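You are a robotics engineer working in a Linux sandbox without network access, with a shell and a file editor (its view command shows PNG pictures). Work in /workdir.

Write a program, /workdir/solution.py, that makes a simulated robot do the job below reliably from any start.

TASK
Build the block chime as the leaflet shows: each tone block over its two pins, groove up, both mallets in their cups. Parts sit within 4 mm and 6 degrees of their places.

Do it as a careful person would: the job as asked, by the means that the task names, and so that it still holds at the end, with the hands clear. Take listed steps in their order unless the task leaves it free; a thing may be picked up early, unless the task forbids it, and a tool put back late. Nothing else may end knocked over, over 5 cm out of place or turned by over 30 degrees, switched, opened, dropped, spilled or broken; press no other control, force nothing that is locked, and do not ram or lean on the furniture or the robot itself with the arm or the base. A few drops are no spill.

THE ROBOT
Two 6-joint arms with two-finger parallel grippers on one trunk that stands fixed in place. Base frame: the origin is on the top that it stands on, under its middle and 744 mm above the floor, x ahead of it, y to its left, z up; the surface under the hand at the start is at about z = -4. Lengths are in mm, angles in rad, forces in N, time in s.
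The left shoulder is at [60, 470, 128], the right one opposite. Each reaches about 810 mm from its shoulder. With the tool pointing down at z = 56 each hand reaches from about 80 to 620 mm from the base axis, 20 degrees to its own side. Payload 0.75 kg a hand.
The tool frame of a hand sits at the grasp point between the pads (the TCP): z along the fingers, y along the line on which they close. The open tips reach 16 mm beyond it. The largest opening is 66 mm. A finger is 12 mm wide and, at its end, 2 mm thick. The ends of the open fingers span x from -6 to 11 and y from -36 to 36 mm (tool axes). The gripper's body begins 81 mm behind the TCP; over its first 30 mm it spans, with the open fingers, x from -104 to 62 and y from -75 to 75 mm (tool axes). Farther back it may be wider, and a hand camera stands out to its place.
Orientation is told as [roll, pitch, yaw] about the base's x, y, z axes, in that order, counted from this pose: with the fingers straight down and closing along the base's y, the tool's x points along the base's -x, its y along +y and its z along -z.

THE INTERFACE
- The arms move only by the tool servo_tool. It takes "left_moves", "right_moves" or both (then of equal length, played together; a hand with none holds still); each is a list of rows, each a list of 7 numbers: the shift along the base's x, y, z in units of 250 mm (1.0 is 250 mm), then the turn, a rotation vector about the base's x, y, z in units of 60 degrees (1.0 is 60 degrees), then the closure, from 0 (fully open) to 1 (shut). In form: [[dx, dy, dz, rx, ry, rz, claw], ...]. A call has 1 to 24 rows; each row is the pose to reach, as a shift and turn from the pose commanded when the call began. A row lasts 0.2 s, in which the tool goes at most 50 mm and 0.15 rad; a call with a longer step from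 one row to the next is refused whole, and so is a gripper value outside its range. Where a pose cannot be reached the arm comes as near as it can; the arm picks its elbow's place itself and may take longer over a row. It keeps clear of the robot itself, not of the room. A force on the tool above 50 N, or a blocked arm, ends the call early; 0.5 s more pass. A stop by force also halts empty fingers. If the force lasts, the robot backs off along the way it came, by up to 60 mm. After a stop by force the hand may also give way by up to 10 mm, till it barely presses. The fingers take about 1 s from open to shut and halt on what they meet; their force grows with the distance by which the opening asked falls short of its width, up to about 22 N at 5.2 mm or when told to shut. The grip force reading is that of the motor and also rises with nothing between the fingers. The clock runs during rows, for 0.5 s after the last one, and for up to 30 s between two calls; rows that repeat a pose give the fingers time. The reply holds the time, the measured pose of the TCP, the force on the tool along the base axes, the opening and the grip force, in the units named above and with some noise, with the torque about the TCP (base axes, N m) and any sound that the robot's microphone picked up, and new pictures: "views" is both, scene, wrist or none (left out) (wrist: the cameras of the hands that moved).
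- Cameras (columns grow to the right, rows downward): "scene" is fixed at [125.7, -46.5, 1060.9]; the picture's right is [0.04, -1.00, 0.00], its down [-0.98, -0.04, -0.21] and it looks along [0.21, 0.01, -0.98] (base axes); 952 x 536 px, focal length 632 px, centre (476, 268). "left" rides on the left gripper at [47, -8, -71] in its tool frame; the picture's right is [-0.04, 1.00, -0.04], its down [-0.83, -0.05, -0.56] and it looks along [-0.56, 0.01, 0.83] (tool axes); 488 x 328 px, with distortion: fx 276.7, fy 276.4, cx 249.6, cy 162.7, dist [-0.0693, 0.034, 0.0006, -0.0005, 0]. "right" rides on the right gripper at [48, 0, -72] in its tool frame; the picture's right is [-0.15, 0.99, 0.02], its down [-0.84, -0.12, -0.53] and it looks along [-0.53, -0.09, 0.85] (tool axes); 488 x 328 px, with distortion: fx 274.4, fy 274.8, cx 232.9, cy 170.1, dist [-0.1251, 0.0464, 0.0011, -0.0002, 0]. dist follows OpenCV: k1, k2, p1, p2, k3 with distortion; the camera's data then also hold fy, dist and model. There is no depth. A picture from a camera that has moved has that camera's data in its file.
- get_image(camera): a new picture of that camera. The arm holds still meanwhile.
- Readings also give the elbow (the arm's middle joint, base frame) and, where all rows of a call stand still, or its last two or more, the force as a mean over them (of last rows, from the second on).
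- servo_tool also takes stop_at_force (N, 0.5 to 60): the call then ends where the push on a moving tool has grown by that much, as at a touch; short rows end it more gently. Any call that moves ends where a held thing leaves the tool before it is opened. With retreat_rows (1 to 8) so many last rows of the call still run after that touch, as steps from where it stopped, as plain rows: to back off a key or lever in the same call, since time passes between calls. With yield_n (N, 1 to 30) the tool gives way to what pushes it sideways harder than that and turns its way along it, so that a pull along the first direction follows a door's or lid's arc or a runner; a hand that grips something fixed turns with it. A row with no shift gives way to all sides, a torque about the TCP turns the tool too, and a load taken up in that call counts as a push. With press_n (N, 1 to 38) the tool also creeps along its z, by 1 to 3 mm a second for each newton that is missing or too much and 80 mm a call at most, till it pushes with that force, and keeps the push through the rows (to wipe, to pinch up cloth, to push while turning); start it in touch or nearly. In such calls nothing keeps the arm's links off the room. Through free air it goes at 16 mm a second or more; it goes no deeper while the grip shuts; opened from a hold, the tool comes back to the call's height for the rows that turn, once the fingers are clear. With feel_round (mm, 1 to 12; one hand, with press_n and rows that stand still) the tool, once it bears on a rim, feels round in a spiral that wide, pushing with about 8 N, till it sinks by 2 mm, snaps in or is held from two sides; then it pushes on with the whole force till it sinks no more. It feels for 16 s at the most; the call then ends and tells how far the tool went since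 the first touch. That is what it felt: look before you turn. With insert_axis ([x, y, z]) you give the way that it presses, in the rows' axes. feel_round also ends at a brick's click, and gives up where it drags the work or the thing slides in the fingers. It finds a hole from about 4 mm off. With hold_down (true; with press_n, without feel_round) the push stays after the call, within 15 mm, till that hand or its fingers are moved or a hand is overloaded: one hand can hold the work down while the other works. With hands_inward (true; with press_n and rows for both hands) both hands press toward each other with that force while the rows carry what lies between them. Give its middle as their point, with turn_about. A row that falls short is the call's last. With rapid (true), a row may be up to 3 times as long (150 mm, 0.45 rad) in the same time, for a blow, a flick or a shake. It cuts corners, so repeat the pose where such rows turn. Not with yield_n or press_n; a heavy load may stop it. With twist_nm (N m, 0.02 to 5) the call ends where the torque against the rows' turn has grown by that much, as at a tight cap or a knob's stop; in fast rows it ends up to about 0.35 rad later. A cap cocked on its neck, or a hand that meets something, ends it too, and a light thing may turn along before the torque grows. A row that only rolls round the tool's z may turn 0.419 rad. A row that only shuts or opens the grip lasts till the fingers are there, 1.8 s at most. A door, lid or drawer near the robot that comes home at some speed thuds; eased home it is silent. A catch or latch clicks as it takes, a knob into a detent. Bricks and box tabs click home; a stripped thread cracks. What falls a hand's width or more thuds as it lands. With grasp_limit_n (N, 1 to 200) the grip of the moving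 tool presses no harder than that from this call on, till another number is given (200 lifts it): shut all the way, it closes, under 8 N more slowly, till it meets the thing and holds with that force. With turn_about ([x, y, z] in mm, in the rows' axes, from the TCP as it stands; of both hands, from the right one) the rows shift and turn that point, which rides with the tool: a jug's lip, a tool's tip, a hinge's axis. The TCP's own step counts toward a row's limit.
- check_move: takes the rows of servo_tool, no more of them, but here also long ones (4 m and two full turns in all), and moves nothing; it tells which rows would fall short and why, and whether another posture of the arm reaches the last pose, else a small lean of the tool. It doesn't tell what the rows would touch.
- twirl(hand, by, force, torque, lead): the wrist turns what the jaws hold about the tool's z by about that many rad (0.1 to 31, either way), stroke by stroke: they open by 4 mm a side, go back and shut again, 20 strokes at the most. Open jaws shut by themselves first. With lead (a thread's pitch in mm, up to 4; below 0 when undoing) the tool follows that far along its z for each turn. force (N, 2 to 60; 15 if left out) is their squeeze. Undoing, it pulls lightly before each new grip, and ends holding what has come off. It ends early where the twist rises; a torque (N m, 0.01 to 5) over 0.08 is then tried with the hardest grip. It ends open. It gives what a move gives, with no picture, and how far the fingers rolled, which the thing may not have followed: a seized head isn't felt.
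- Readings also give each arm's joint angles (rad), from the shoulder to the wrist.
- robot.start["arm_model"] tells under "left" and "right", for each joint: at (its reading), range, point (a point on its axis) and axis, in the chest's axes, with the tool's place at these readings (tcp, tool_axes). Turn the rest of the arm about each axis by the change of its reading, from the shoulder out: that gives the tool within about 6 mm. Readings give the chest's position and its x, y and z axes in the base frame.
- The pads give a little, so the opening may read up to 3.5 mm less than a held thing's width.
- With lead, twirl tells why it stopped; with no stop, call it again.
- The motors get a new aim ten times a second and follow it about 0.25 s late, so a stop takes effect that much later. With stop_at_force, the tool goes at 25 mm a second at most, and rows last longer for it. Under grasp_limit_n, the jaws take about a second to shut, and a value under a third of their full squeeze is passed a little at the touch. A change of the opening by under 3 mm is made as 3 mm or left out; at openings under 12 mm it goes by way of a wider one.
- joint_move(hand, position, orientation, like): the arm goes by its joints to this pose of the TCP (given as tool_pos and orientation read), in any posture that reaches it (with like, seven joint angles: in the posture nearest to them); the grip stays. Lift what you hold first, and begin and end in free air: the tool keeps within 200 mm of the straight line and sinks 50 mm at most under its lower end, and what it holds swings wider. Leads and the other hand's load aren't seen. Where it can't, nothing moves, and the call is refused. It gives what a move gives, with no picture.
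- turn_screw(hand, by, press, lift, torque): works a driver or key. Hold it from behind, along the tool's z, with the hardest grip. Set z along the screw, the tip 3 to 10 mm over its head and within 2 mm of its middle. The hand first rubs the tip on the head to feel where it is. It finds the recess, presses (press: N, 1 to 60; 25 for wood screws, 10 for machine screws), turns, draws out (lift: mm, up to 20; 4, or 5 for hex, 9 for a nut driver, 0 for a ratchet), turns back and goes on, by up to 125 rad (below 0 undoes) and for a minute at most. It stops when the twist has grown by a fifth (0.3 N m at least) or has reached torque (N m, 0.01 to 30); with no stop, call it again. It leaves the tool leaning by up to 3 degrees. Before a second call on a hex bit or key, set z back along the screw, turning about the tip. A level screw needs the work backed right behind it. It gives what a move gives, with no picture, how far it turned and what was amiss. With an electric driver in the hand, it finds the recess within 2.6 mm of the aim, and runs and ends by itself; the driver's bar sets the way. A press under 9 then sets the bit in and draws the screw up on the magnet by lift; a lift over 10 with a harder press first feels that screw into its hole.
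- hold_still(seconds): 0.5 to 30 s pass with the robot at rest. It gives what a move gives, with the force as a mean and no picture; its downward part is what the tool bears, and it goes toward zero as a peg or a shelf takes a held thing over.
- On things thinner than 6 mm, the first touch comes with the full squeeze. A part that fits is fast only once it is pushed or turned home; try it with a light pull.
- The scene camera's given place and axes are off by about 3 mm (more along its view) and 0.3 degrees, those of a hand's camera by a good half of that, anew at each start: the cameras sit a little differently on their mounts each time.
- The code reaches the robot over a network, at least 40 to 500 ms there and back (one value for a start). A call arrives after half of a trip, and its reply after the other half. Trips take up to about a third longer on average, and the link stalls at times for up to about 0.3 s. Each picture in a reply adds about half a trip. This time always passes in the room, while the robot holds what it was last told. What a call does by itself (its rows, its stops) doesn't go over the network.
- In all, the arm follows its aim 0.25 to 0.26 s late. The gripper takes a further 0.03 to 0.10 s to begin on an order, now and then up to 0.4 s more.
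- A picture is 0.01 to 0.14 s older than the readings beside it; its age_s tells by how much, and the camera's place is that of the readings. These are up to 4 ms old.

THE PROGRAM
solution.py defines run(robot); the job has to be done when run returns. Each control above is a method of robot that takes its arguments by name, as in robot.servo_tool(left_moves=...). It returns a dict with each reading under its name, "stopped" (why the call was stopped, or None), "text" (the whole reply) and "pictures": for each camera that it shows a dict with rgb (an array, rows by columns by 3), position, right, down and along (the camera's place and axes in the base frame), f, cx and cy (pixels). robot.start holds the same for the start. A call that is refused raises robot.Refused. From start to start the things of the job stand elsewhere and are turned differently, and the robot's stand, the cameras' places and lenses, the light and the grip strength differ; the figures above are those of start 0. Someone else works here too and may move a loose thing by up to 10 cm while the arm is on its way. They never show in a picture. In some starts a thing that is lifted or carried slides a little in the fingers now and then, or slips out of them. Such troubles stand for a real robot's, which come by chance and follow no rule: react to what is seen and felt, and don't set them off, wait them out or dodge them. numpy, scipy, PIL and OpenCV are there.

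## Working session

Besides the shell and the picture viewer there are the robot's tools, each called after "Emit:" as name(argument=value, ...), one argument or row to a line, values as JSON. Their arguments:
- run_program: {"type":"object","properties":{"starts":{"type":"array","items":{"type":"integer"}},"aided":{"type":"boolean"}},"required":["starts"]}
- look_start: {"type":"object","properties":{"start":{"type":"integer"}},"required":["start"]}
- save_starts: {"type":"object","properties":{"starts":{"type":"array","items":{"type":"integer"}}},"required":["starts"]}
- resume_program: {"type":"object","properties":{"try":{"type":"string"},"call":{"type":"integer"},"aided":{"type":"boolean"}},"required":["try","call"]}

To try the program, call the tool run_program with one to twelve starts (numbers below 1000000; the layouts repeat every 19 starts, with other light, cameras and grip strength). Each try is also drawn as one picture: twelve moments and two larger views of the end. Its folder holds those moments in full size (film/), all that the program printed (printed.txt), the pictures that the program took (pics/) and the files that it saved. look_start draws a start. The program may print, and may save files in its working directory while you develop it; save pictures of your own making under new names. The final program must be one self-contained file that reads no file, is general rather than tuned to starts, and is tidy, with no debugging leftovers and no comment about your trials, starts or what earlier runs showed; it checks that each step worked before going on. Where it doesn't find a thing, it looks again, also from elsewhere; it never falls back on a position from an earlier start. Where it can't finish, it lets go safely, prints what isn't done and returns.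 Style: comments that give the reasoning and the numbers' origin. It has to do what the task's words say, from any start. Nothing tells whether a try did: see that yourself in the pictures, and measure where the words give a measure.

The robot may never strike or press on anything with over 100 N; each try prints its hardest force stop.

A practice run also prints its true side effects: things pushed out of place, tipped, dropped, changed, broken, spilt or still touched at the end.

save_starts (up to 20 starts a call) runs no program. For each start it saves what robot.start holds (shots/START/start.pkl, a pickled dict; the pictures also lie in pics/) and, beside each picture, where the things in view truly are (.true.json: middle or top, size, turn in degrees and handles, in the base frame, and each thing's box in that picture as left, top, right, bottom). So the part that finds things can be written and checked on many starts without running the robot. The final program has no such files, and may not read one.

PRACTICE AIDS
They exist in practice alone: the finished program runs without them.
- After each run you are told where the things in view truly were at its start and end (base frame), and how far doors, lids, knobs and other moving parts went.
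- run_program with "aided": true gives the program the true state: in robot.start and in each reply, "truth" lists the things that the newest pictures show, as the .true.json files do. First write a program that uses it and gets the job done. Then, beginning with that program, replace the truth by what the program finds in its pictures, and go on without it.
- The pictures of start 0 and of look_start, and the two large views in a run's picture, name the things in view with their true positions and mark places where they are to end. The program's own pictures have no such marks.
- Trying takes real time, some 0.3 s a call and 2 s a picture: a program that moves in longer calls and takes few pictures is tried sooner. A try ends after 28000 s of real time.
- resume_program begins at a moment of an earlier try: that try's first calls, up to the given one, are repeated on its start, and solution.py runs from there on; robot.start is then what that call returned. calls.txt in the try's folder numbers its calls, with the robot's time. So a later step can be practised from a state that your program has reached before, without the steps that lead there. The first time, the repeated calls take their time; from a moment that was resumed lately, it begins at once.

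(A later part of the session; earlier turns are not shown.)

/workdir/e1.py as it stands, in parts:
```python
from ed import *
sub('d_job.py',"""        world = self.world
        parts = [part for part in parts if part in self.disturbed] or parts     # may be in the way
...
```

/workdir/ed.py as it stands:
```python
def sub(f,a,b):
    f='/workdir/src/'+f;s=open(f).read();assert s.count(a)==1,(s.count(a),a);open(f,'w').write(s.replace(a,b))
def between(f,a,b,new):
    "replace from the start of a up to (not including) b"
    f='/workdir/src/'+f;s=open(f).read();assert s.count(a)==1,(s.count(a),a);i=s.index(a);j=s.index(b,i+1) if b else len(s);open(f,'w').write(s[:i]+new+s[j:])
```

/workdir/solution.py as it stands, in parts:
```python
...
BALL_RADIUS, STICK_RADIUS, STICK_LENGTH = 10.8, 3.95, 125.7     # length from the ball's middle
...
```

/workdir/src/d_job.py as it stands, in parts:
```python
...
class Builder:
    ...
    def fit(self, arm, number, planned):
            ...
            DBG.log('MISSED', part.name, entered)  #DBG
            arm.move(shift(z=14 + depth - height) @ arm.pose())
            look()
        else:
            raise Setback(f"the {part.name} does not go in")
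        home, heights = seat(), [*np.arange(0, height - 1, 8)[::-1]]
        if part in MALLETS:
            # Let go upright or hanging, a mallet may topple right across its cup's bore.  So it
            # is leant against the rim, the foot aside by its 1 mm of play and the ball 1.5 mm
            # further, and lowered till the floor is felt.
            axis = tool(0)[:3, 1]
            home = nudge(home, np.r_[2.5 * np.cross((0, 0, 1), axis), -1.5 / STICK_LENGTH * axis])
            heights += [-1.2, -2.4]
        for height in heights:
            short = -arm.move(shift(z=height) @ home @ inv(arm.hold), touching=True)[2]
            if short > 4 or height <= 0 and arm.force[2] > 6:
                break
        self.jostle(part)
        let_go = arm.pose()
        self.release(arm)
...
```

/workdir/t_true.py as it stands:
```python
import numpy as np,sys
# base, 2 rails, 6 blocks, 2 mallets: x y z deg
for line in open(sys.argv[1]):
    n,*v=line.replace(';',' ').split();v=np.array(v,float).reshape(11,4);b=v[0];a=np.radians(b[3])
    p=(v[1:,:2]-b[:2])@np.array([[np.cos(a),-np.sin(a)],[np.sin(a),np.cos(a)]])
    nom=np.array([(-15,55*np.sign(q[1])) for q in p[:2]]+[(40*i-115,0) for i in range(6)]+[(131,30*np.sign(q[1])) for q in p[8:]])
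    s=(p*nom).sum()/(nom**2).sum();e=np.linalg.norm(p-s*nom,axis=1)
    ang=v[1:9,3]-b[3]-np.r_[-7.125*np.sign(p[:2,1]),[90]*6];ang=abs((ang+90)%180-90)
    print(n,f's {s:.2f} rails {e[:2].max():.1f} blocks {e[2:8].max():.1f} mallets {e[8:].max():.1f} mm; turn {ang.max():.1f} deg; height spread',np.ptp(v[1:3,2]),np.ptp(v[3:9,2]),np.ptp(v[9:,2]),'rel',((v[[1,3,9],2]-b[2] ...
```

Emit:
resume_program(
  try="035_start254",
  call=650,
  aided=true,
)

```text
start 254: the program ran to its end; ended at 1377 s after 707 calls; force stops 0; side effects: none; picture: runs/042_start254/film.png
truly, at the start (base frame, mm): chime base middle [382.0, -141.0, 21.0], turned -90.0 degrees; pinned rail middle [238.0, -164.0, 20.0], turned -102.0 degrees; pinned rail middle [115.0, -223.0, 20.0], turned 84.0 degrees; red grooved tone block middle [395.0, -391.0, 8.0], turned -7.0 degrees; orange grooved tone block middle [277.0, 210.0, 8.0], turned -179.0 degrees; yellow grooved tone block middle [310.0, -531.0, 8.0], turned -173.0 degrees; green grooved tone block middle [422.0, 138.0, 8.0], turned -175.0 degrees; blue grooved tone block middle [482.0, -521.0, 8.0], turned 46.0 degrees; purple grooved tone block middle [158.0, 42.0, 8.0], turned 47.0 degrees; mallet middle [233.0, -366.0, 73.0], turned -91.0 degrees; mallet middle [230.0, -429.0, 73.0], turned -92.0 degrees; slim dark foil packet middle [265.0, 270.0, 9.0], turned -1.0 degrees; slim copper foil packet middle [435.0, 266.0, 9.0], turned -1.0 degrees; slim silver foil packet middle [267.0, 350.0, 9.0], turned -1.0 degrees; slim copper foil packet middle [437.0, 346.0, 9.0], turned -1.0 degrees; leaflet middle [621.0, -111.0, 124.0], turned -88.0 degrees
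truly, at the end (base frame, mm): chime base middle [379.0, -143.0, 21.0], turned -91.0 degrees; pinned rail middle [323.0, -126.0, 36.0], turned -84.0 degrees; pinned rail middle [433.0, -129.0, 36.0], turned 81.0 degrees; red grooved tone block middle [382.0, -28.0, 45.0], turned -2.0 degrees; orange grooved tone block middle [379.0, -68.0, 45.0], turned -2.0 degrees; yellow grooved tone block middle [377.0, -108.0, 45.0], turned 178.0 degrees; green grooved tone block middle [377.0, -149.0, 45.0], turned -2.0 degrees; blue grooved tone block middle [376.0, -187.0, 45.0], turned -2.0 degrees; purple grooved tone block middle [376.0, -227.0, 45.0], turned -2.0 degrees; mallet middle [403.0, -275.0, 84.0], turned -88.0 degrees; mallet middle [345.0, -274.0, 84.0], turned -68.0 degrees; short divider middle [291.0, -681.0, 19.0], turned -91.0 degrees; short divider middle [256.0, -680.0, 19.0], turned -91.0 degrees; long divider middle [326.0, -682.0, 19.0], turned -91.0 degrees; short divider middle [221.0, -680.0, 19.0], turned -91.0 degrees; long divider middle [360.0, -682.0, 19.0], turned -91.0 degrees
The chime is built.
[1357] END calls 1357 pics 175 real s 642.03 cpu 83.22
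```

```bash
cd /workdir && grep -E "REL|PLACED" runs/042_start254/log.txt | sed 's/ mallet//' | cut -c1-200 | sed 's/([^)]*)//' | paste - - ; grep -E "SETBACK|CRASH|MISSED" runs/042_start254/log.txt
```

```text
[680] REL 349,-273,84 t1 -> 351,-272,84 t0 [-1.5 -0.7  6.1]	[686] PLACED first  [1.13 0.39 0.63] True
[717] REL 408,-274,84 t2 -> 408,-274,84 t2 [-5.6 -3.4  0.9]	[723] PLACED second  [-3.02 -1.65  0.55] True
[753] REL 348,-273,84 t2 -> 347,-273,84 t2 [1.8 0.6 8. ]	[759] PLACED first  [-3.1  -0.96  0.41] True
[791] REL 408,-274,84 t2 -> 408,-274,84 t2 [-2.6 -1.9  2.8]	[797] PLACED second  [-2.93 -1.73  0.46] True
[835] REL 348,-273,84 t1 -> 348,-273,84 t1 [2.2 0.8 8.2]	[841] PLACED first  [-0.74 -0.28  0.59] True
[872] REL 407,-274,84 t2 -> 410,-272,84 t2 [-2.1 -2.   7.8]	[878] PLACED second  [4.38 3.39 0.67] True
[907] REL 347,-274,84 t2 -> 350,-272,84 t2 [ 1.1  0.7 10. ]	[913] PLACED first  [3.67 2.67 1.36] True
[946] REL 407,-274,84 t1 -> 411,-274,84 t3 [-4.5 -2.5  5.5]	[952] PLACED second  [ 7.76 -0.08  0.23] False
[984] REL 347,-274,84 t1 -> 347,-274,84 t1 [0.6 0.6 8.2]	[990] PLACED first  [-0.49 -1.66  1.3 ] True
[1019] REL 407,-274,84 t1 -> 406,-275,84 t2 [ 0.   0.2 11.1]	[1025] PLACED second  [-2.13 -2.02  0.61] True
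[1054] REL 346,-274,84 t1 -> 346,-273,84 t1 [2.8 1.4 7.2]	[1060] PLACED first  [-1.36 -0.79  1.36] True
[1088] REL 406,-275,84 t2 -> 406,-275,84 t2 [ 2.5  1.6 11.5]	[1094] PLACED second  [-1.41 -2.32  0.66] True
[1122] REL 346,-274,84 t2 -> 344,-274,84 t3 [-0.1  0.1  8.4]	[1128] PLACED first  [-5.47 -2.33  1.1 ] True
[1159] REL 405,-275,84 t2 -> 405,-275,84 t2 [-4.6 -2.4  7. ]	[1165] PLACED second  [-3.49 -1.47  0.52] True
[1194] REL 345,-274,84 t1 -> 345,-274,84 t2 [1.5 0.5 7.2]	[1200] PLACED first  [-2.94 -1.31  1.78] True
[1229] REL 404,-275,84 t2 -> 406,-274,84 t0 [1.2 1.5 7.6]	[1235] PLACED second  [0.91 0.58 0.63] True
[1264] REL 345,-273,84 t0 -> 349,-273,84 t4 [0.6 0.3 9.9]	[1270] PLACED first  [7.47 1.46 1.05] False
[1304] REL 404,-275,84 t2 -> 403,-275,84 t2 [1.9 0.6 6.4]	[1310] PLACED second  [-3.19 -1.26  0.43] True
[1342] REL 344,-273,84 t1 -> 345,-274,84 t1 [ 0.2  0.3 12.1]	[1348] PLACED first  [-0.31 -0.84  0.88] True
[821] MISSED first mallet False
[952] SETBACK the second mallet is not seen to sit true in its place
[1270] SETBACK the first mallet is not seen to sit true in its place
```

```bash
cd /workdir && export OMP_NUM_THREADS=1 && cat > /tmp/e.py <<'E'
import sys; sys.path.insert(0,'/workdir')
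from ed import sub
sub('d_job.py','and the ball 1.5 mm','and the ball 2 mm')
sub('d_job.py','np.r_[2.5 * np.cross((0, 0, 1), axis), -1.5 / STICK_LENGTH * axis]','np.r_[3 * np.cross((0, 0, 1), axis), -2 / STICK_LENGTH * axis]')
E
python /tmp/e.py && python build.py final && rm -rf old/src_043 && cp -r src old/src_043 && awk 'length>100' solution.py; grep -c DBG solution.py; wc -l solution.py; python -c "import ast;ast.parse(open('solution.py').read())"; grep -nE "open\(|pickle|truth|import " solution.py; grep -n "home, heights" -B3 -A24 solution.py
```

```text
0
1917 solution.py
12:import itertools
13:from collections import namedtuple
14:from contextlib import suppress
16:import cv2
17:import numpy as np
18:from numpy.linalg import inv, norm
1789-            look()
1790-        else:
1791-            raise Setback(f"the {part.name} does not go in")
1792:        home, heights = seat(), [*np.arange(0, height - 1, 8)[::-1]]
1793-        if part in MALLETS:
1794-            # Let go upright or hanging, a mallet may topple right across its cup's bore.  So it
1795-            # is leant against the rim, the foot aside by its 1 mm of play and the ball 2 mm
1796-            # further, and lowered till the floor is felt.
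1797-            axis = tool(0)[:3, 1]
1798-            home = nudge(home, np.r_[3 * np.cross((0, 0, 1), axis), -2 / STICK_LENGTH * axis])
1799-            heights += [-1.2, -2.4]
1800-        for height in heights:
1801-            short = -arm.move(shift(z=height) @ home @ inv(arm.hold), touching=True)[2]
1802-            if short > 4 or height <= 0 and arm.force[2] > 6:
1803-                break
1804-        self.jostle(part)
1805-        let_go = arm.pose()
1806-        self.release(arm)
1807-        self.check(arm, part, let_go)
1808-        if self.missing([part]) or not self.sits_in(part, seat()):
1809-            raise Setback(f"the {part.name} is not seen to sit true in its place")
1810-
1811-    def jostle(self, part):
1812-        """After a touch the base may have slid, and what sits on it have shifted in its play."""
1813-        chime = [other for other in self.chime() if other is not part]
1814-        self.world.loosen_together(chime, 0.7, 0.2)
1815-        for other in chime[1:]:
1816-            self.world.loosen(other, spread((0.3, 0.3, 0.05), (0.1, 0.02, 0.15)))
```

Emit:
run_program(
  starts=[257,258,259,260,261,262,263,264,265,266],
)

```text
start 257: the program ran to its end; ended at 787 s after 533 calls; force stops 0; side effects: none; picture: runs/043_start257/film.png
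truly, at the start (base frame, mm): chime base middle [426.0, -140.0, 17.0], turned -89.0 degrees; pinned rail middle [183.0, -212.0, 16.0], turned -46.0 degrees; pinned rail middle [419.0, -417.0, 16.0], turned -4.0 degrees; red grooved tone block middle [416.0, -360.0, 3.0], turned -1.0 degrees; orange grooved tone block middle [209.0, 85.0, 3.0], turned -20.0 degrees; yellow grooved tone block middle [464.0, -474.0, 3.0], turned 3.0 degrees; green grooved tone block middle [170.0, -19.0, 3.0], turned 6.0 degrees; blue grooved tone block middle [468.0, -527.0, 3.0], turned 1.0 degrees; purple grooved tone block middle [486.0, 162.0, 3.0], turned 121.0 degrees; mallet middle [251.0, -362.0, 72.0], turned -89.0 degrees; mallet middle [252.0, -430.0, 72.0], turned -89.0 degrees; slim dark foil packet middle [262.0, 276.0, 3.0], turned 1.0 degrees; slim copper foil packet middle [432.0, 279.0, 3.0], turned 1.0 degrees; long divider middle [394.0, -672.0, 14.0], turned -89.0 degrees; long divider middle [358.0, -672.0, 14.0], turned -89.0 degrees; short divider middle [322.0, -673.0, 14.0], turned -89.0 degrees
truly, at the end (base frame, mm): chime base middle [426.0, -140.0, 17.0], turned -89.0 degrees; pinned rail middle [366.0, -125.0, 33.0], turned -82.0 degrees; pinned rail middle [484.0, -123.0, 33.0], turned 84.0 degrees; red grooved tone block middle [422.0, -18.0, 43.0], turned 1.0 degrees; orange grooved tone block middle [423.0, -60.0, 43.0], turned 1.0 degrees; yellow grooved tone block middle [424.0, -103.0, 43.0], turned 1.0 degrees; green grooved tone block middle [425.0, -146.0, 43.0], turned 1.0 degrees; blue grooved tone block middle [427.0, -188.0, 43.0], turned 1.0 degrees; purple grooved tone block middle [427.0, -231.0, 43.0], turned -179.0 degrees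; mallet middle [398.0, -280.0, 84.0], turned -90.0 degrees; mallet middle [458.0, -280.0, 84.0], turned -69.0 degrees; short divider middle [287.0, -673.0, 14.0], turned -89.0 degrees; short divider middle [251.0, -674.0, 14.0], turned -89.0 degrees; short divider middle [322.0, -673.0, 14.0], turned -89.0 degrees; long divider middle [358.0, -672.0, 14.0], turned -89.0 degrees; press base middle [412.0, 534.0, 92.0], turned -89.0 degrees
Setback: the right arm stopped in row 3 (right hand): the held thing left the tool; the commanded pose is now the measured one.
The chime is built.

start 258: the program ran to its end; ended at 1123 s after 689 calls; force stops 0; side effects: none; picture: runs/043_start258/film.png
truly, at the start (base frame, mm): chime base middle [385.0, -210.0, 16.0], turned -89.0 degrees; pinned rail middle [99.0, -159.0, 15.0], turned -100.0 degrees; pinned rail middle [204.0, -209.0, 15.0], turned 94.0 degrees; red grooved tone block middle [376.0, -451.0, 2.0], turned -5.0 degrees; orange grooved tone block middle [233.0, 43.0, 2.0], turned 76.0 degrees; yellow grooved tone block middle [330.0, -528.0, 2.0], turned 12.0 degrees; green grooved tone block middle [404.0, 13.0, 2.0], turned -3.0 degrees; blue grooved tone block middle [530.0, -524.0, 2.0], turned 176.0 degrees; purple grooved tone block middle [396.0, 146.0, 2.0], turned -9.0 degrees; mallet middle [212.0, -403.0, 71.0], turned -91.0 degrees; mallet middle [209.0, -472.0, 71.0], turned -91.0 degrees; slim dark foil packet middle [237.0, 232.0, 2.0], turned -1.0 degrees; slim copper foil packet middle [407.0, 230.0, 2.0], turned -1.0 degrees; slim silver foil packet middle [238.0, 312.0, 2.0], turned -1.0 degrees; slim copper foil packet middle [408.0, 310.0, 2.0], turned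 -1.0 degrees; leaflet middle [607.0, -207.0, 135.0], turned -91.0 degrees
truly, at the end (base frame, mm): chime base middle [384.0, -211.0, 16.0], turned -89.0 degrees; pinned rail middle [442.0, -193.0, 32.0], turned -96.0 degrees; pinned rail middle [325.0, -195.0, 32.0], turned 98.0 degrees; red grooved tone block middle [382.0, -87.0, 41.0], turned 1.0 degrees; orange grooved tone block middle [381.0, -130.0, 41.0], turned 1.0 degrees; yellow grooved tone block middle [384.0, -172.0, 41.0], turned 1.0 degrees; green grooved tone block middle [385.0, -215.0, 41.0], turned 1.0 degrees; blue grooved tone block middle [385.0, -257.0, 41.0], turned -178.0 degrees; purple grooved tone block middle [386.0, -301.0, 41.0], turned -179.0 degrees; mallet middle [352.0, -351.0, 82.0], turned -90.0 degrees; mallet middle [420.0, -350.0, 82.0], turned -72.0 degrees; short divider middle [273.0, -719.0, 12.0], turned -91.0 degrees; long divider middle [307.0, -719.0, 12.0], turned -91.0 degrees; short divider middle [240.0, -718.0, 12.0], turned -91.0 degrees; long divider middle [340.0, -719.0, 12.0], turned -91.0 degrees; short divider middle [206.0, -718.0, 12.0], turned -91.0 degrees
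Setback: the first mallet is not seen to sit true in its place.
Setback: the first mallet is not seen to sit true in its place.
The chime is built.

start 259: the program ran to its end; ended at 848 s after 555 calls; force stops 0; side effects: none; picture: runs/043_start259/film.png
truly, at the start (base frame, mm): chime base middle [426.0, -125.0, 17.0], turned -86.0 degrees; pinned rail middle [184.0, -177.0, 17.0], turned 76.0 degrees; pinned rail middle [263.0, -144.0, 17.0], turned -83.0 degrees; red grooved tone block middle [441.0, -313.0, 4.0], turned 5.0 degrees; orange grooved tone block middle [430.0, 179.0, 4.0], turned 151.0 degrees; yellow grooved tone block middle [443.0, -447.0, 4.0], turned -170.0 degrees; green grooved tone block middle [310.0, 62.0, 4.0], turned -6.0 degrees; blue grooved tone block middle [610.0, -381.0, 4.0], turned 18.0 degrees; purple grooved tone block middle [172.0, 150.0, 4.0], turned 74.0 degrees; mallet middle [265.0, -326.0, 70.0], turned -86.0 degrees; mallet middle [267.0, -392.0, 70.0], turned -86.0 degrees; slim dark foil packet middle [240.0, 310.0, 4.0], turned 4.0 degrees; slim copper foil packet middle [409.0, 321.0, 4.0], turned 4.0 degrees; leaflet middle [640.0, -74.0, 129.0], turned -86.0 degrees; slim silver foil packet middle [234.0, 389.0, 4.0], turned 4.0 degrees; slim copper foil packet middle [404.0, 401.0, 4.0], turned 4.0 degrees
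truly, at the end (base frame, mm): chime base middle [425.0, -125.0, 17.0], turned -86.0 degrees; pinned rail middle [480.0, -106.0, 33.0], turned 87.0 degrees; pinned rail middle [368.0, -114.0, 33.0], turned -79.0 degrees; red grooved tone block middle [416.0, -9.0, 42.0], turned 4.0 degrees; orange grooved tone block middle [419.0, -49.0, 42.0], turned 4.0 degrees; yellow grooved tone block middle [421.0, -90.0, 42.0], turned -176.0 degrees; green grooved tone block middle [426.0, -129.0, 42.0], turned -176.0 degrees; blue grooved tone block middle [428.0, -171.0, 42.0], turned 4.0 degrees; purple grooved tone block middle [431.0, -213.0, 42.0], turned 4.0 degrees; mallet middle [463.0, -258.0, 81.0], turned -86.0 degrees; mallet middle [401.0, -261.0, 81.0], turned -86.0 degrees; short divider middle [281.0, -640.0, 15.0], turned -86.0 degrees; short divider middle [316.0, -637.0, 15.0], turned -86.0 degrees; short divider middle [350.0, -635.0, 15.0], turned -86.0 degrees; press base middle [377.0, 575.0, 93.0], turned -86.0 degrees; long divider middle [385.0, -633.0, 15.0], turned -86.0 degrees
The chime is built.

start 260: the program ran to its end; ended at 942 s after 631 calls; force stops 0; side effects: none; picture: runs/043_start260/film.png
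truly, at the start (base frame, mm): chime base middle [419.0, -132.0, 16.0], turned -84.0 degrees; pinned rail middle [187.0, -137.0, 15.0], turned -91.0 degrees; pinned rail middle [265.0, -165.0, 15.0], turned -79.0 degrees; red grooved tone block middle [435.0, -365.0, 2.0], turned -166.0 degrees; orange grooved tone block middle [461.0, 142.0, 2.0], turned 9.0 degrees; yellow grooved tone block middle [526.0, -434.0, 2.0], turned -7.0 degrees; green grooved tone block middle [402.0, 82.0, 2.0], turned 2.0 degrees; blue grooved tone block middle [446.0, -516.0, 2.0], turned 171.0 degrees; purple grooved tone block middle [446.0, 219.0, 2.0], turned -11.0 degrees; mallet middle [271.0, -339.0, 71.0], turned -87.0 degrees; mallet middle [272.0, -409.0, 71.0], turned -87.0 degrees; slim copper foil packet middle [421.0, 306.0, 3.0], turned 3.0 degrees; leaflet middle [641.0, -131.0, 123.0], turned -88.0 degrees; slim copper foil packet middle [416.0, 385.0, 3.0], turned 3.0 degrees
truly, at the end (base frame, mm): chime base middle [418.0, -133.0, 16.0], turned -84.0 degrees; pinned rail middle [474.0, -112.0, 32.0], turned -92.0 degrees; pinned rail middle [357.0, -123.0, 32.0], turned -77.0 degrees; red grooved tone block middle [404.0, -12.0, 42.0], turned -174.0 degrees; orange grooved tone block middle [408.0, -54.0, 42.0], turned -175.0 degrees; yellow grooved tone block middle [413.0, -97.0, 42.0], turned 5.0 degrees; green grooved tone block middle [418.0, -139.0, 42.0], turned 5.0 degrees; blue grooved tone block middle [422.0, -181.0, 42.0], turned -175.0 degrees; purple grooved tone block middle [426.0, -223.0, 42.0], turned 5.0 degrees; mallet middle [461.0, -270.0, 83.0], turned -86.0 degrees; mallet middle [397.0, -276.0, 83.0], turned -86.0 degrees; short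 divider middle [283.0, -655.0, 13.0], turned -87.0 degrees; short divider middle [318.0, -652.0, 13.0], turned -87.0 degrees; short divider middle [354.0, -650.0, 13.0], turned -87.0 degrees; press base middle [390.0, 559.0, 91.0], turned -87.0 degrees; press beam middle [275.0, 552.0, 4.0], turned -87.0 degrees
Setback: the orange block is not where the right hand can take it.
Setback: the first mallet is not seen to sit true in its place.
The chime is built.

start 261: the simulator could not run this start; take another

start 262: the program ran to its end; ended at 924 s after 731 calls; force stops 0; side effects: none; picture: runs/043_start262/film.png
truly, at the start (base frame, mm): chime base middle [450.0, -222.0, 13.0], turned -85.0 degrees; pinned rail middle [246.0, -219.0, 12.0], turned -73.0 degrees; pinned rail middle [315.0, -213.0, 12.0], turned -89.0 degrees; red grooved tone block middle [457.0, -439.0, 0.0], turned 6.0 degrees; orange grooved tone block middle [551.0, 68.0, 0.0], turned -153.0 degrees; yellow grooved tone block middle [350.0, -521.0, 0.0], turned 176.0 degrees; green grooved tone block middle [216.0, -3.0, 0.0], turned -168.0 degrees; blue grooved tone block middle [119.0, -305.0, 0.0], turned -42.0 degrees; purple grooved tone block middle [366.0, 58.0, 0.0], turned -22.0 degrees; mallet middle [296.0, -403.0, 62.0], turned -85.0 degrees; mallet middle [299.0, -466.0, 62.0], turned -85.0 degrees; slim dark foil packet middle [261.0, 233.0, 2.0], turned 5.0 degrees; slim copper foil packet middle [430.0, 248.0, 2.0], turned 5.0 degrees; slim silver foil packet middle [254.0, 313.0, 2.0], turned 5.0 degrees; slim copper foil packet middle [423.0, 328.0, 2.0], turned 5.0 degrees; leaflet middle [664.0, -204.0, 118.0], turned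 -88.0 degrees
truly, at the end (base frame, mm): chime base middle [450.0, -222.0, 13.0], turned -85.0 degrees; pinned rail middle [396.0, -212.0, 28.0], turned -78.0 degrees; pinned rail middle [501.0, -203.0, 28.0], turned -93.0 degrees; red grooved tone block middle [440.0, -113.0, 36.0], turned 5.0 degrees; orange grooved tone block middle [443.0, -151.0, 36.0], turned 5.0 degrees; yellow grooved tone block middle [447.0, -189.0, 36.0], turned -175.0 degrees; green grooved tone block middle [450.0, -227.0, 36.0], turned -175.0 degrees; blue grooved tone block middle [453.0, -265.0, 36.0], turned -175.0 degrees; purple grooved tone block middle [456.0, -303.0, 36.0], turned 5.0 degrees; mallet middle [429.0, -350.0, 73.0], turned -65.0 degrees; mallet middle [487.0, -346.0, 73.0], turned -65.0 degrees; short divider middle [316.0, -715.0, 12.0], turned -85.0 degrees; short divider middle [351.0, -712.0, 12.0], turned -85.0 degrees; short divider middle [386.0, -709.0, 12.0], turned -85.0 degrees; press beam middle [279.0, 491.0, 2.0], turned -85.0 degrees; long divider middle [421.0, -706.0, 12.0], turned -85.0 degrees
Setback: the right arm fell short.
Setback: the right arm fell short.
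Setback: the right arm fell short.
Setback: the right arm stopped in row 6 (right hand): the held thing left the tool; the commanded pose is now the measured one.
Setback: the left arm stopped in row 10 (left hand): the held thing left the tool; the commanded pose is now the measured one.
The chime is built.

start 263: the program ran to its end; ended at 656 s after 559 calls; force stops 0; side effects: none; picture: runs/043_start263/film.png
truly, at the start (base frame, mm): chime base middle [423.0, -204.0, 19.0], turned 93.0 degrees; pinned rail middle [150.0, -105.0, 19.0], turned 106.0 degrees; pinned rail middle [253.0, -152.0, 19.0], turned -86.0 degrees; red grooved tone block middle [427.0, -401.0, 6.0], turned -4.0 degrees; orange grooved tone block middle [283.0, 106.0, 6.0], turned -166.0 degrees; yellow grooved tone block middle [370.0, -536.0, 6.0], turned -3.0 degrees; green grooved tone block middle [427.0, 21.0, 6.0], turned -3.0 degrees; blue grooved tone block middle [406.0, -457.0, 6.0], turned 5.0 degrees; purple grooved tone block middle [429.0, 129.0, 6.0], turned 113.0 degrees; mallet middle [280.0, -412.0, 71.0], turned -86.0 degrees; mallet middle [282.0, -478.0, 71.0], turned -86.0 degrees; slim dark foil packet middle [251.0, 223.0, 8.0], turned 4.0 degrees; slim copper foil packet middle [420.0, 236.0, 8.0], turned 4.0 degrees; slim silver foil packet middle [245.0, 303.0, 8.0], turned 4.0 degrees; slim copper foil packet middle [414.0, 316.0, 8.0], turned 4.0 degrees; leaflet middle [639.0, -168.0, 134.0], turned -88.0 degrees
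truly, at the end (base frame, mm): chime base middle [422.0, -204.0, 19.0], turned 93.0 degrees; pinned rail middle [479.0, -216.0, 35.0], turned 100.0 degrees; pinned rail middle [369.0, -221.0, 35.0], turned -94.0 degrees; red grooved tone block middle [430.0, -318.0, 43.0], turned 3.0 degrees; orange grooved tone block middle [428.0, -279.0, 43.0], turned -177.0 degrees; yellow grooved tone block middle [425.0, -239.0, 43.0], turned 3.0 degrees; green grooved tone block middle [422.0, -199.0, 43.0], turned 3.0 degrees; blue grooved tone block middle [421.0, -158.0, 43.0], turned 3.0 degrees; purple grooved tone block middle [419.0, -118.0, 43.0], turned -177.0 degrees; mallet middle [385.0, -75.0, 82.0], turned 35.0 degrees; mallet middle [445.0, -69.0, 82.0], turned 154.0 degrees; short divider middle [298.0, -726.0, 18.0], turned -86.0 degrees; short divider middle [332.0, -723.0, 18.0], turned -86.0 degrees; short divider middle [367.0, -721.0, 18.0], turned -86.0 degrees; press base middle [386.0, 489.0, 96.0], turned -86.0 degrees; press beam middle [271.0, 480.0, 8.0], turned -86.0 degrees
The chime is built.

start 264: the program ran to its end; ended at 909 s after 589 calls; force stops 0; side effects: none; picture: runs/043_start264/film.png
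truly, at the start (base frame, mm): chime base middle [411.0, -126.0, 16.0], turned -86.0 degrees; pinned rail middle [210.0, -124.0, 15.0], turned -87.0 degrees; pinned rail middle [269.0, -125.0, 15.0], turned -90.0 degrees; red grooved tone block middle [94.0, -132.0, 3.0], turned 84.0 degrees; orange grooved tone block middle [401.0, 131.0, 3.0], turned 6.0 degrees; yellow grooved tone block middle [421.0, -313.0, 3.0], turned -175.0 degrees; green grooved tone block middle [429.0, 82.0, 3.0], turned -1.0 degrees; blue grooved tone block middle [399.0, -403.0, 3.0], turned 151.0 degrees; purple grooved tone block middle [544.0, 205.0, 3.0], turned 10.0 degrees; mallet middle [268.0, -338.0, 65.0], turned -86.0 degrees; mallet middle [269.0, -401.0, 65.0], turned -86.0 degrees; slim copper foil packet middle [413.0, 311.0, 5.0], turned 4.0 degrees; slim dark foil packet middle [243.0, 299.0, 5.0], turned 4.0 degrees; leaflet middle [635.0, -37.0, 126.0], turned -87.0 degrees; slim copper foil packet middle [407.0, 390.0, 5.0], turned 4.0 degrees; slim silver foil packet middle [238.0, 379.0, 5.0], turned 4.0 degrees
truly, at the end (base frame, mm): chime base middle [412.0, -126.0, 16.0], turned -86.0 degrees; pinned rail middle [463.0, -109.0, 31.0], turned -93.0 degrees; pinned rail middle [357.0, -116.0, 31.0], turned -79.0 degrees; red grooved tone block middle [404.0, -16.0, 39.0], turned 4.0 degrees; orange grooved tone block middle [406.0, -56.0, 39.0], turned -176.0 degrees; yellow grooved tone block middle [408.0, -94.0, 39.0], turned -176.0 degrees; green grooved tone block middle [412.0, -132.0, 39.0], turned -176.0 degrees; blue grooved tone block middle [414.0, -171.0, 39.0], turned -176.0 degrees; purple grooved tone block middle [415.0, -209.0, 39.0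], turned 4.0 degrees; mallet middle [446.0, -251.0, 76.0], turned -86.0 degrees; mallet middle [391.0, -254.0, 76.0], turned -86.0 degrees; short divider middle [284.0, -650.0, 15.0], turned -86.0 degrees; short divider middle [318.0, -648.0, 15.0], turned -86.0 degrees; short divider middle [353.0, -646.0, 15.0], turned -86.0 degrees; long divider middle [387.0, -643.0, 15.0], turned -86.0 degrees; press base middle [381.0, 564.0, 93.0], turned -86.0 degrees
The chime is built.

start 265: the program ran to its end; ended at 787 s after 722 calls; force stops 0; side effects: none; picture: runs/043_start265/film.png
truly, at the start (base frame, mm): chime base middle [410.0, -157.0, 16.0], turned -90.0 degrees; pinned rail middle [193.0, -117.0, 16.0], turned -87.0 degrees; pinned rail middle [272.0, -45.0, 16.0], turned -89.0 degrees; red grooved tone block middle [391.0, -353.0, 3.0], turned -176.0 degrees; orange grooved tone block middle [488.0, 159.0, 3.0], turned 0.0 degrees; yellow grooved tone block middle [357.0, -473.0, 3.0], turned -69.0 degrees; green grooved tone block middle [375.0, 81.0, 3.0], turned -4.0 degrees; blue grooved tone block middle [180.0, -412.0, 3.0], turned -85.0 degrees; purple grooved tone block middle [306.0, 172.0, 3.0], turned -18.0 degrees; mallet middle [252.0, -334.0, 69.0], turned -88.0 degrees; mallet middle [252.0, -401.0, 69.0], turned -88.0 degrees; slim dark foil packet middle [250.0, 301.0, 3.0], turned 2.0 degrees; slim copper foil packet middle [420.0, 307.0, 3.0], turned 2.0 degrees; leaflet middle [644.0, -95.0, 121.0], turned -90.0 degrees; slim silver foil packet middle [247.0, 381.0, 3.0], turned 2.0 degrees; slim copper foil packet middle [417.0, 387.0, 3.0], turned 2.0 degrees
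truly, at the end (base frame, mm): chime base middle [410.0, -157.0, 16.0], turned -90.0 degrees; pinned rail middle [467.0, -143.0, 32.0], turned -97.0 degrees; pinned rail middle [354.0, -142.0, 32.0], turned -83.0 degrees; red grooved tone block middle [410.0, -41.0, 41.0], turned 180.0 degrees; orange grooved tone block middle [410.0, -82.0, 41.0], turned 180.0 degrees; yellow grooved tone block middle [410.0, -122.0, 41.0], turned 0.0 degrees; green grooved tone block middle [410.0, -163.0, 41.0], turned -180.0 degrees; blue grooved tone block middle [410.0, -204.0, 41.0], turned 0.0 degrees; purple grooved tone block middle [410.0, -245.0, 41.0], turned 180.0 degrees; mallet middle [376.0, -293.0, 81.0], turned -88.0 degrees; mallet middle [442.0, -292.0, 81.0], turned -88.0 degrees; short divider middle [291.0, -648.0, 14.0], turned -88.0 degrees; short divider middle [256.0, -649.0, 14.0], turned -88.0 degrees; short divider middle [326.0, -647.0, 14.0], turned -88.0 degrees; long divider middle [362.0, -645.0, 14.0], turned -88.0 degrees; press beam middle [281.0, 558.0, 5.0], turned -88.0 degrees
Setback: the second mallet is not seen to sit true in its place.
The chime is built.

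start 266: the program ran to its end; ended at 1035 s after 844 calls; force stops 0; side effects: none; picture: runs/043_start266/film.png
truly, at the start (base frame, mm): chime base middle [455.0, -114.0, 19.0], turned -85.0 degrees; pinned rail middle [233.0, -146.0, 18.0], turned -82.0 degrees; pinned rail middle [284.0, -23.0, 18.0], turned -92.0 degrees; red grooved tone block middle [487.0, -335.0, 5.0], turned -151.0 degrees; orange grooved tone block middle [188.0, 158.0, 5.0], turned -165.0 degrees; yellow grooved tone block middle [433.0, -438.0, 5.0], turned 0.0 degrees; green grooved tone block middle [427.0, 88.0, 5.0], turned 0.0 degrees; blue grooved tone block middle [75.0, -317.0, 5.0], turned 141.0 degrees; purple grooved tone block middle [558.0, 210.0, 5.0], turned -17.0 degrees; mallet middle [287.0, -331.0, 72.0], turned -84.0 degrees; mallet middle [291.0, -399.0, 72.0], turned -84.0 degrees; slim dark foil packet middle [245.0, 303.0, 6.0], turned 6.0 degrees; slim copper foil packet middle [414.0, 320.0, 6.0], turned 6.0 degrees; slim silver foil packet middle [237.0, 383.0, 6.0], turned 6.0 degrees; slim copper foil packet middle [406.0, 399.0, 6.0], turned 6.0 degrees; leaflet middle [659.0, -94.0, 120.0], turned -84.0 degrees
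truly, at the end (base frame, mm): chime base middle [455.0, -114.0, 19.0], turned -85.0 degrees; pinned rail middle [396.0, -104.0, 35.0], turned -78.0 degrees; pinned rail middle [509.0, -94.0, 35.0], turned -92.0 degrees; red grooved tone block middle [444.0, 5.0, 44.0], turned -175.0 degrees; orange grooved tone block middle [447.0, -38.0, 44.0], turned 5.0 degrees; yellow grooved tone block middle [451.0, -79.0, 44.0], turned 5.0 degrees; green grooved tone block middle [455.0, -120.0, 44.0], turned 5.0 degrees; blue grooved tone block middle [458.0, -161.0, 44.0], turned -175.0 degrees; purple grooved tone block middle [462.0, -203.0, 44.0], turned 5.0 degrees; mallet middle [495.0, -248.0, 84.0], turned -84.0 degrees; mallet middle [432.0, -253.0, 84.0], turned -85.0 degrees; short divider middle [314.0, -645.0, 16.0], turned -84.0 degrees; short divider middle [348.0, -641.0, 16.0], turned -84.0 degrees; short divider middle [382.0, -638.0, 16.0], turned -84.0 degrees; press base middle [374.0, 572.0, 94.0], turned -84.0 degrees; press beam middle [260.0, 561.0, 7.0], turned -84.0 degrees
Setback: the right arm fell short.
The chime is built.
```

```bash
cd /workdir && export OMP_NUM_THREADS=1 && cat > /tmp/t043.txt <<'E'
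257 426 -140 17 -89; 366 -125 33 -82; 484 -123 33 84; 422 -18 43 1; 423 -60 43 1; 424 -103 43 1; 425 -146 43 1; 427 -188 43 1; 427 -231 43 -179; 398 -280 84 -90; 458 -280 84 -69
258 384 -211 16 -89; 442 -193 32 -96; 325 -195 32 98; 382 -87 41 1; 381 -130 41 1; 384 -172 41 1; 385 -215 41 1; 385 -257 41 -178; 386 -301 41 -179; 352 -351 82 -90; 420 -350 82 -72
259 425 -125 17 -86; 480 -106 33 87; 368 -114 33 -79; 416 -9 42 4; 419 -49 42 4; 421 -90 42 -176; 426 -129 42 -176; 428 -171 42 4; 431 -213 42 4; 463 -258 81 -86; 401 -261 81 -86
260 418 -133 16 -84; 474 -112 32 -92; 357 -123 32 -77; 404 -12 42 -174; 408 -54 42 -175; 413 -97 42 5; 418 -139 42 5; 422 -181 42 -175; 426 -223 42 5; 461 -270 83 -86; 397 -276 83 -86
262 450 -222 13 -85; 396 -212 28 -78; 501 -203 28 -93; 440 -113 36 5; 443 -151 36 5; 447 -189 36 -175; 450 -227 36 -175; 453 -265 36 -175; 456 -303 36 5; 429 -350 73 -65; 487 -346 73 -65
263 422 -204 19 93; 479 -216 35 100; 369 -221 35 -94; 430 -318 43 3; 428 -279 43 -177; 425 -239 43 3; 422 -199 43 3; 421 -158 43 3; 419 -118 43 -177; 385 -75 82 35; 445 -69 82 154
264 412 -126 16 -86; 463 -109 31 -93; 357 -116 31 -79; 404 -16 39 4; 406 -56 39 -176; 408 -94 39 -176; 412 -132 39 -176; 414 -171 39 -176; 415 -209 39 4; 446 -251 76 -86; 391 -254 76 -86
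265 410 -157 16 -90; 467 -143 32 -97; 354 -142 32 -83; 410 -41 41 180; 410 -82 41 180; 410 -122 41 0; 410 -163 41 -180; 410 -204 41 0; 410 -245 41 180; 376 -293 81 -88; 442 -292 81 -88
266 455 -114 19 -85; 396 -104 35 -78; 509 -94 35 -92; 444 5 44 -175; 447 -38 44 5; 451 -79 44 5; 455 -120 44 5; 458 -161 44 -175; 462 -203 44 5; 495 -248 84 -84; 432 -253 84 -85
E
python t_true.py /tmp/t043.txt; cat t_end.py; python t_end.py 043
```

```text
257 s 1.07 rails 1.1 blocks 1.9 mallets 2.6 mm; turn 0.1 deg; height spread 0.0 0.0 0.0 rel [15. 24. 63.]
258 s 1.07 rails 1.1 blocks 2.1 mallets 2.5 mm; turn 1.0 deg; height spread 0.0 0.0 0.0 rel [15. 23. 62.]
259 s 1.02 rails 0.5 blocks 1.7 mallets 2.7 mm; turn 0.1 deg; height spread 0.0 0.0 0.0 rel [16. 24. 63.]
260 s 1.07 rails 1.2 blocks 1.7 mallets 3.8 mm; turn 1.0 deg; height spread 0.0 0.0 0.0 rel [15. 24. 63.]
262 s 0.96 rails 0.3 blocks 1.1 mallets 3.3 mm; turn 0.9 deg; height spread 0.0 0.0 0.0 rel [16. 24. 63.]
263 s 1.01 rails 1.7 blocks 2.4 mallets 1.9 mm; turn 0.1 deg; height spread 0.0 0.0 0.0 rel [16. 24. 63.]
264 s 0.96 rails 1.4 blocks 3.0 mallets 3.8 mm; turn 0.1 deg; height spread 0.0 0.0 0.0 rel [16. 24. 62.]
265 s 1.03 rails 1.5 blocks 2.2 mallets 3.5 mm; turn 0.1 deg; height spread 0.0 0.0 0.0 rel [16. 24. 63.]
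266 s 1.04 rails 1.7 blocks 2.1 mallets 3.8 mm; turn 0.1 deg; height spread 0.0 0.0 0.0 rel [15. 24. 62.]
import glob,cv2,numpy as np,sys
ims=[]
for d in sorted(glob.glob(f'runs/{sys.argv[1]}_*')):
    im=cv2.imread(sorted(glob.glob(d+'/pics/*_right.png'),key=lambda f:int(f.split('/')[-1].split('_')[0]))[-2])[:300,70:420].copy()
    cv2.putText(im,d[-3:],(5,20),0,.7,(0,255,255),2);ims.append(im)
while len(ims)%4: ims.append(ims[0]*0)
cv2.imwrite('v/m1.png',np.vstack([np.hstack(ims[i:i+4]) for i in range(0,len(ims),4)]))
```

View /workdir/v/m1.png

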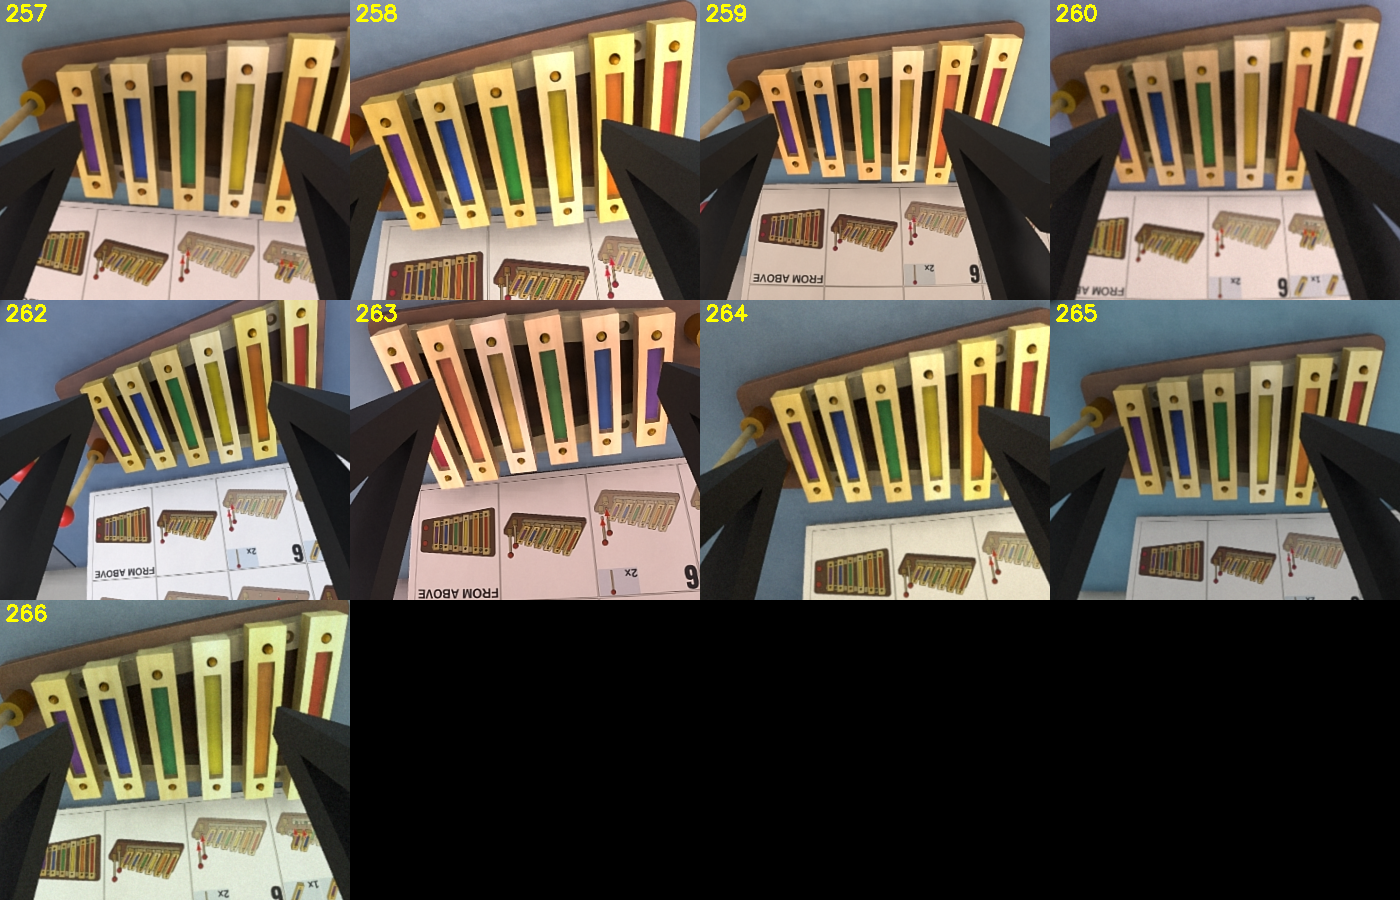

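Emit:
run_program(
  starts=[268,269,270],
)

```text
start 268: the program ran to its end; ended at 649 s after 506 calls; force stops 0; side effects: none; picture: runs/044_start268/film.png
truly, at the start (base frame, mm): chime base middle [400.0, -217.0, 15.0], turned -89.0 degrees; pinned rail middle [184.0, -137.0, 15.0], turned 90.0 degrees; pinned rail middle [80.0, -181.0, 15.0], turned 83.0 degrees; red grooved tone block middle [481.0, -402.0, 3.0], turned -2.0 degrees; orange grooved tone block middle [247.0, -109.0, 3.0], turned -73.0 degrees; yellow grooved tone block middle [427.0, -516.0, 3.0], turned -113.0 degrees; green grooved tone block middle [378.0, -3.0, 3.0], turned -7.0 degrees; blue grooved tone block middle [214.0, -321.0, 3.0], turned 47.0 degrees; purple grooved tone block middle [353.0, 78.0, 3.0], turned 0.0 degrees; mallet middle [253.0, -439.0, 64.0], turned -87.0 degrees; mallet middle [254.0, -501.0, 64.0], turned -87.0 degrees; slim dark foil packet middle [240.0, 199.0, 4.0], turned 3.0 degrees; slim copper foil packet middle [410.0, 207.0, 4.0], turned 3.0 degrees; slim silver foil packet middle [236.0, 279.0, 4.0], turned 3.0 degrees; leaflet middle [624.0, -101.0, 134.0], turned -85.0 degrees; slim copper foil packet middle [406.0, 287.0, 4.0], turned 3.0 degrees
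truly, at the end (base frame, mm): chime base middle [400.0, -217.0, 15.0], turned -89.0 degrees; pinned rail middle [348.0, -204.0, 30.0], turned 98.0 degrees; pinned rail middle [452.0, -203.0, 30.0], turned 84.0 degrees; red grooved tone block middle [398.0, -110.0, 38.0], turned 1.0 degrees; orange grooved tone block middle [399.0, -148.0, 38.0], turned -179.0 degrees; yellow grooved tone block middle [400.0, -185.0, 38.0], turned -179.0 degrees; green grooved tone block middle [400.0, -223.0, 38.0], turned 1.0 degrees; blue grooved tone block middle [401.0, -260.0, 38.0], turned 1.0 degrees; purple grooved tone block middle [402.0, -299.0, 38.0], turned -179.0 degrees; mallet middle [372.0, -342.0, 74.0], turned -67.0 degrees; mallet middle [428.0, -340.0, 74.0], turned -66.0 degrees; short divider middle [298.0, -749.0, 15.0], turned -87.0 degrees; short divider middle [263.0, -751.0, 15.0], turned -87.0 degrees; short divider middle [333.0, -748.0, 15.0], turned -87.0 degrees; long divider middle [368.0, -746.0, 15.0], turned -87.0 degrees; press base middle [382.0, 461.0, 93.0], turned -87.0 degrees
The chime is built.

start 269: the program ran to its end; ended at 1010 s after 770 calls; force stops 0; side effects: none; picture: runs/044_start269/film.png
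truly, at the start (base frame, mm): chime base middle [368.0, -117.0, 21.0], turned -89.0 degrees; pinned rail middle [212.0, -86.0, 21.0], turned -89.0 degrees; pinned rail middle [95.0, -198.0, 21.0], turned -73.0 degrees; red grooved tone block middle [390.0, -315.0, 8.0], turned -2.0 degrees; orange grooved tone block middle [454.0, 168.0, 8.0], turned 39.0 degrees; yellow grooved tone block middle [317.0, -510.0, 8.0], turned 26.0 degrees; green grooved tone block middle [501.0, -15.0, 8.0], turned 96.0 degrees; blue grooved tone block middle [432.0, -407.0, 8.0], turned 6.0 degrees; purple grooved tone block middle [259.0, 108.0, 8.0], turned 28.0 degrees; mallet middle [249.0, -336.0, 75.0], turned -89.0 degrees; mallet middle [250.0, -403.0, 75.0], turned -89.0 degrees; slim copper foil packet middle [427.0, 304.0, 9.0], turned 1.0 degrees; slim dark foil packet middle [257.0, 302.0, 9.0], turned 1.0 degrees; leaflet middle [637.0, -128.0, 134.0], turned -89.0 degrees; slim copper foil packet middle [426.0, 384.0, 9.0], turned 1.0 degrees; slim silver foil packet middle [256.0, 382.0, 9.0], turned 1.0 degrees
truly, at the end (base frame, mm): chime base middle [367.0, -118.0, 21.0], turned -89.0 degrees; pinned rail middle [424.0, -101.0, 37.0], turned -96.0 degrees; pinned rail middle [309.0, -103.0, 37.0], turned -82.0 degrees; red grooved tone block middle [365.0, 4.0, 46.0], turned 1.0 degrees; orange grooved tone block middle [365.0, -39.0, 46.0], turned 1.0 degrees; yellow grooved tone block middle [365.0, -81.0, 46.0], turned 1.0 degrees; green grooved tone block middle [367.0, -123.0, 46.0], turned 1.0 degrees; blue grooved tone block middle [368.0, -163.0, 46.0], turned 1.0 degrees; purple grooved tone block middle [367.0, -205.0, 46.0], turned 1.0 degrees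; mallet middle [400.0, -255.0, 86.0], turned -89.0 degrees; mallet middle [336.0, -258.0, 86.0], turned -86.0 degrees; short divider middle [282.0, -648.0, 19.0], turned -89.0 degrees; short divider middle [247.0, -648.0, 19.0], turned -89.0 degrees; short divider middle [317.0, -647.0, 19.0], turned -89.0 degrees; long divider middle [351.0, -647.0, 19.0], turned -89.0 degrees; press beam middle [293.0, 557.0, 10.0], turned -89.0 degrees
Setback: the right arm stopped in row 5 (right hand): the held thing left the tool; the commanded pose is now the measured one.
Setback: the second mallet is not seen to sit true in its place.
Setback: the first mallet is not seen to sit true in its place.
The chime is built.

start 270: the program ran to its end; ended at 748 s after 599 calls; force stops 0; side effects: none; picture: runs/044_start270/film.png
truly, at the start (base frame, mm): chime base middle [423.0, -116.0, 13.0], turned -89.0 degrees; pinned rail middle [124.0, -122.0, 13.0], turned -148.0 degrees; pinned rail middle [183.0, -259.0, 13.0], turned -169.0 degrees; red grooved tone block middle [558.0, -445.0, 0.0], turned 123.0 degrees; orange grooved tone block middle [203.0, 15.0, 0.0], turned 15.0 degrees; yellow grooved tone block middle [231.0, -508.0, 0.0], turned -45.0 degrees; green grooved tone block middle [371.0, 114.0, 0.0], turned -9.0 degrees; blue grooved tone block middle [373.0, -418.0, 0.0], turned -24.0 degrees; purple grooved tone block middle [508.0, 149.0, 0.0], turned 107.0 degrees; mallet middle [252.0, -340.0, 64.0], turned -88.0 degrees; mallet middle [254.0, -402.0, 64.0], turned -88.0 degrees; slim dark foil packet middle [248.0, 301.0, 2.0], turned 2.0 degrees; slim copper foil packet middle [418.0, 308.0, 2.0], turned 2.0 degrees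; leaflet middle [638.0, -119.0, 117.0], turned -88.0 degrees; slim silver foil packet middle [245.0, 381.0, 2.0], turned 2.0 degrees; slim copper foil packet middle [414.0, 388.0, 2.0], turned 2.0 degrees
truly, at the end (base frame, mm): chime base middle [421.0, -118.0, 13.0], turned -89.0 degrees; pinned rail middle [474.0, -103.0, 28.0], turned -96.0 degrees; pinned rail middle [366.0, -105.0, 28.0], turned -82.0 degrees; red grooved tone block middle [418.0, -7.0, 37.0], turned -179.0 degrees; orange grooved tone block middle [418.0, -46.0, 37.0], turned 1.0 degrees; yellow grooved tone block middle [419.0, -86.0, 37.0], turned 1.0 degrees; green grooved tone block middle [419.0, -125.0, 37.0], turned 1.0 degrees; blue grooved tone block middle [421.0, -164.0, 37.0], turned 1.0 degrees; purple grooved tone block middle [420.0, -203.0, 37.0], turned -179.0 degrees; mallet middle [450.0, -247.0, 74.0], turned -88.0 degrees; mallet middle [395.0, -245.0, 74.0], turned -88.0 degrees; short divider middle [262.0, -649.0, 11.0], turned -88.0 degrees; short divider middle [296.0, -647.0, 11.0], turned -88.0 degrees; short divider middle [330.0, -646.0, 11.0], turned -88.0 degrees; long divider middle [364.0, -645.0, 11.0], turned -88.0 degrees; press beam middle [278.0, 558.0, 3.0], turned -88.0 degrees
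The chime is built.
```

```bash
cd /workdir && export OMP_NUM_THREADS=1 && cat > /tmp/t044.txt <<'E'
268 400 -217 15 -89; 348 -204 30 98; 452 -203 30 84; 398 -110 38 1; 399 -148 38 -179; 400 -185 38 -179; 400 -223 38 1; 401 -260 38 1; 402 -299 38 -179; 372 -342 74 -67; 428 -340 74 -66
269 367 -118 21 -89; 424 -101 37 -96; 309 -103 37 -82; 365 4 46 1; 365 -39 46 1; 365 -81 46 1; 367 -123 46 1; 368 -163 46 1; 367 -205 46 1; 400 -255 86 -89; 336 -258 86 -86
270 421 -118 13 -89; 474 -103 28 -96; 366 -105 28 -82; 418 -7 37 -179; 418 -46 37 1; 419 -86 37 1; 419 -125 37 1; 421 -164 37 1; 420 -203 37 -179; 450 -247 74 -88; 395 -245 74 -88
E
python t_true.py /tmp/t044.txt; ls runs/043_start262; grep -vE "^[0-9]+ [0-9.]+ s (servo_tool|get_image|check_move)$" runs/043_start262/calls.txt | head -20; ls runs/043_start262/pics | wc -l
```

```text
268 s 0.94 rails 1.1 blocks 2.0 mallets 2.4 mm; turn 0.1 deg; height spread 0.0 0.0 0.0 rel [16. 24. 63.]
269 s 1.05 rails 0.6 blocks 2.9 mallets 2.5 mm; turn 0.1 deg; height spread 0.0 0.0 0.0 rel [15. 24. 62.]
270 s 0.97 rails 1.3 blocks 3.3 mallets 3.1 mm; turn 0.1 deg; height spread 0.0 0.0 0.0 rel [15. 25. 63.]
calls.txt
film
film.png
pics
printed.txt
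solution.py
298
```

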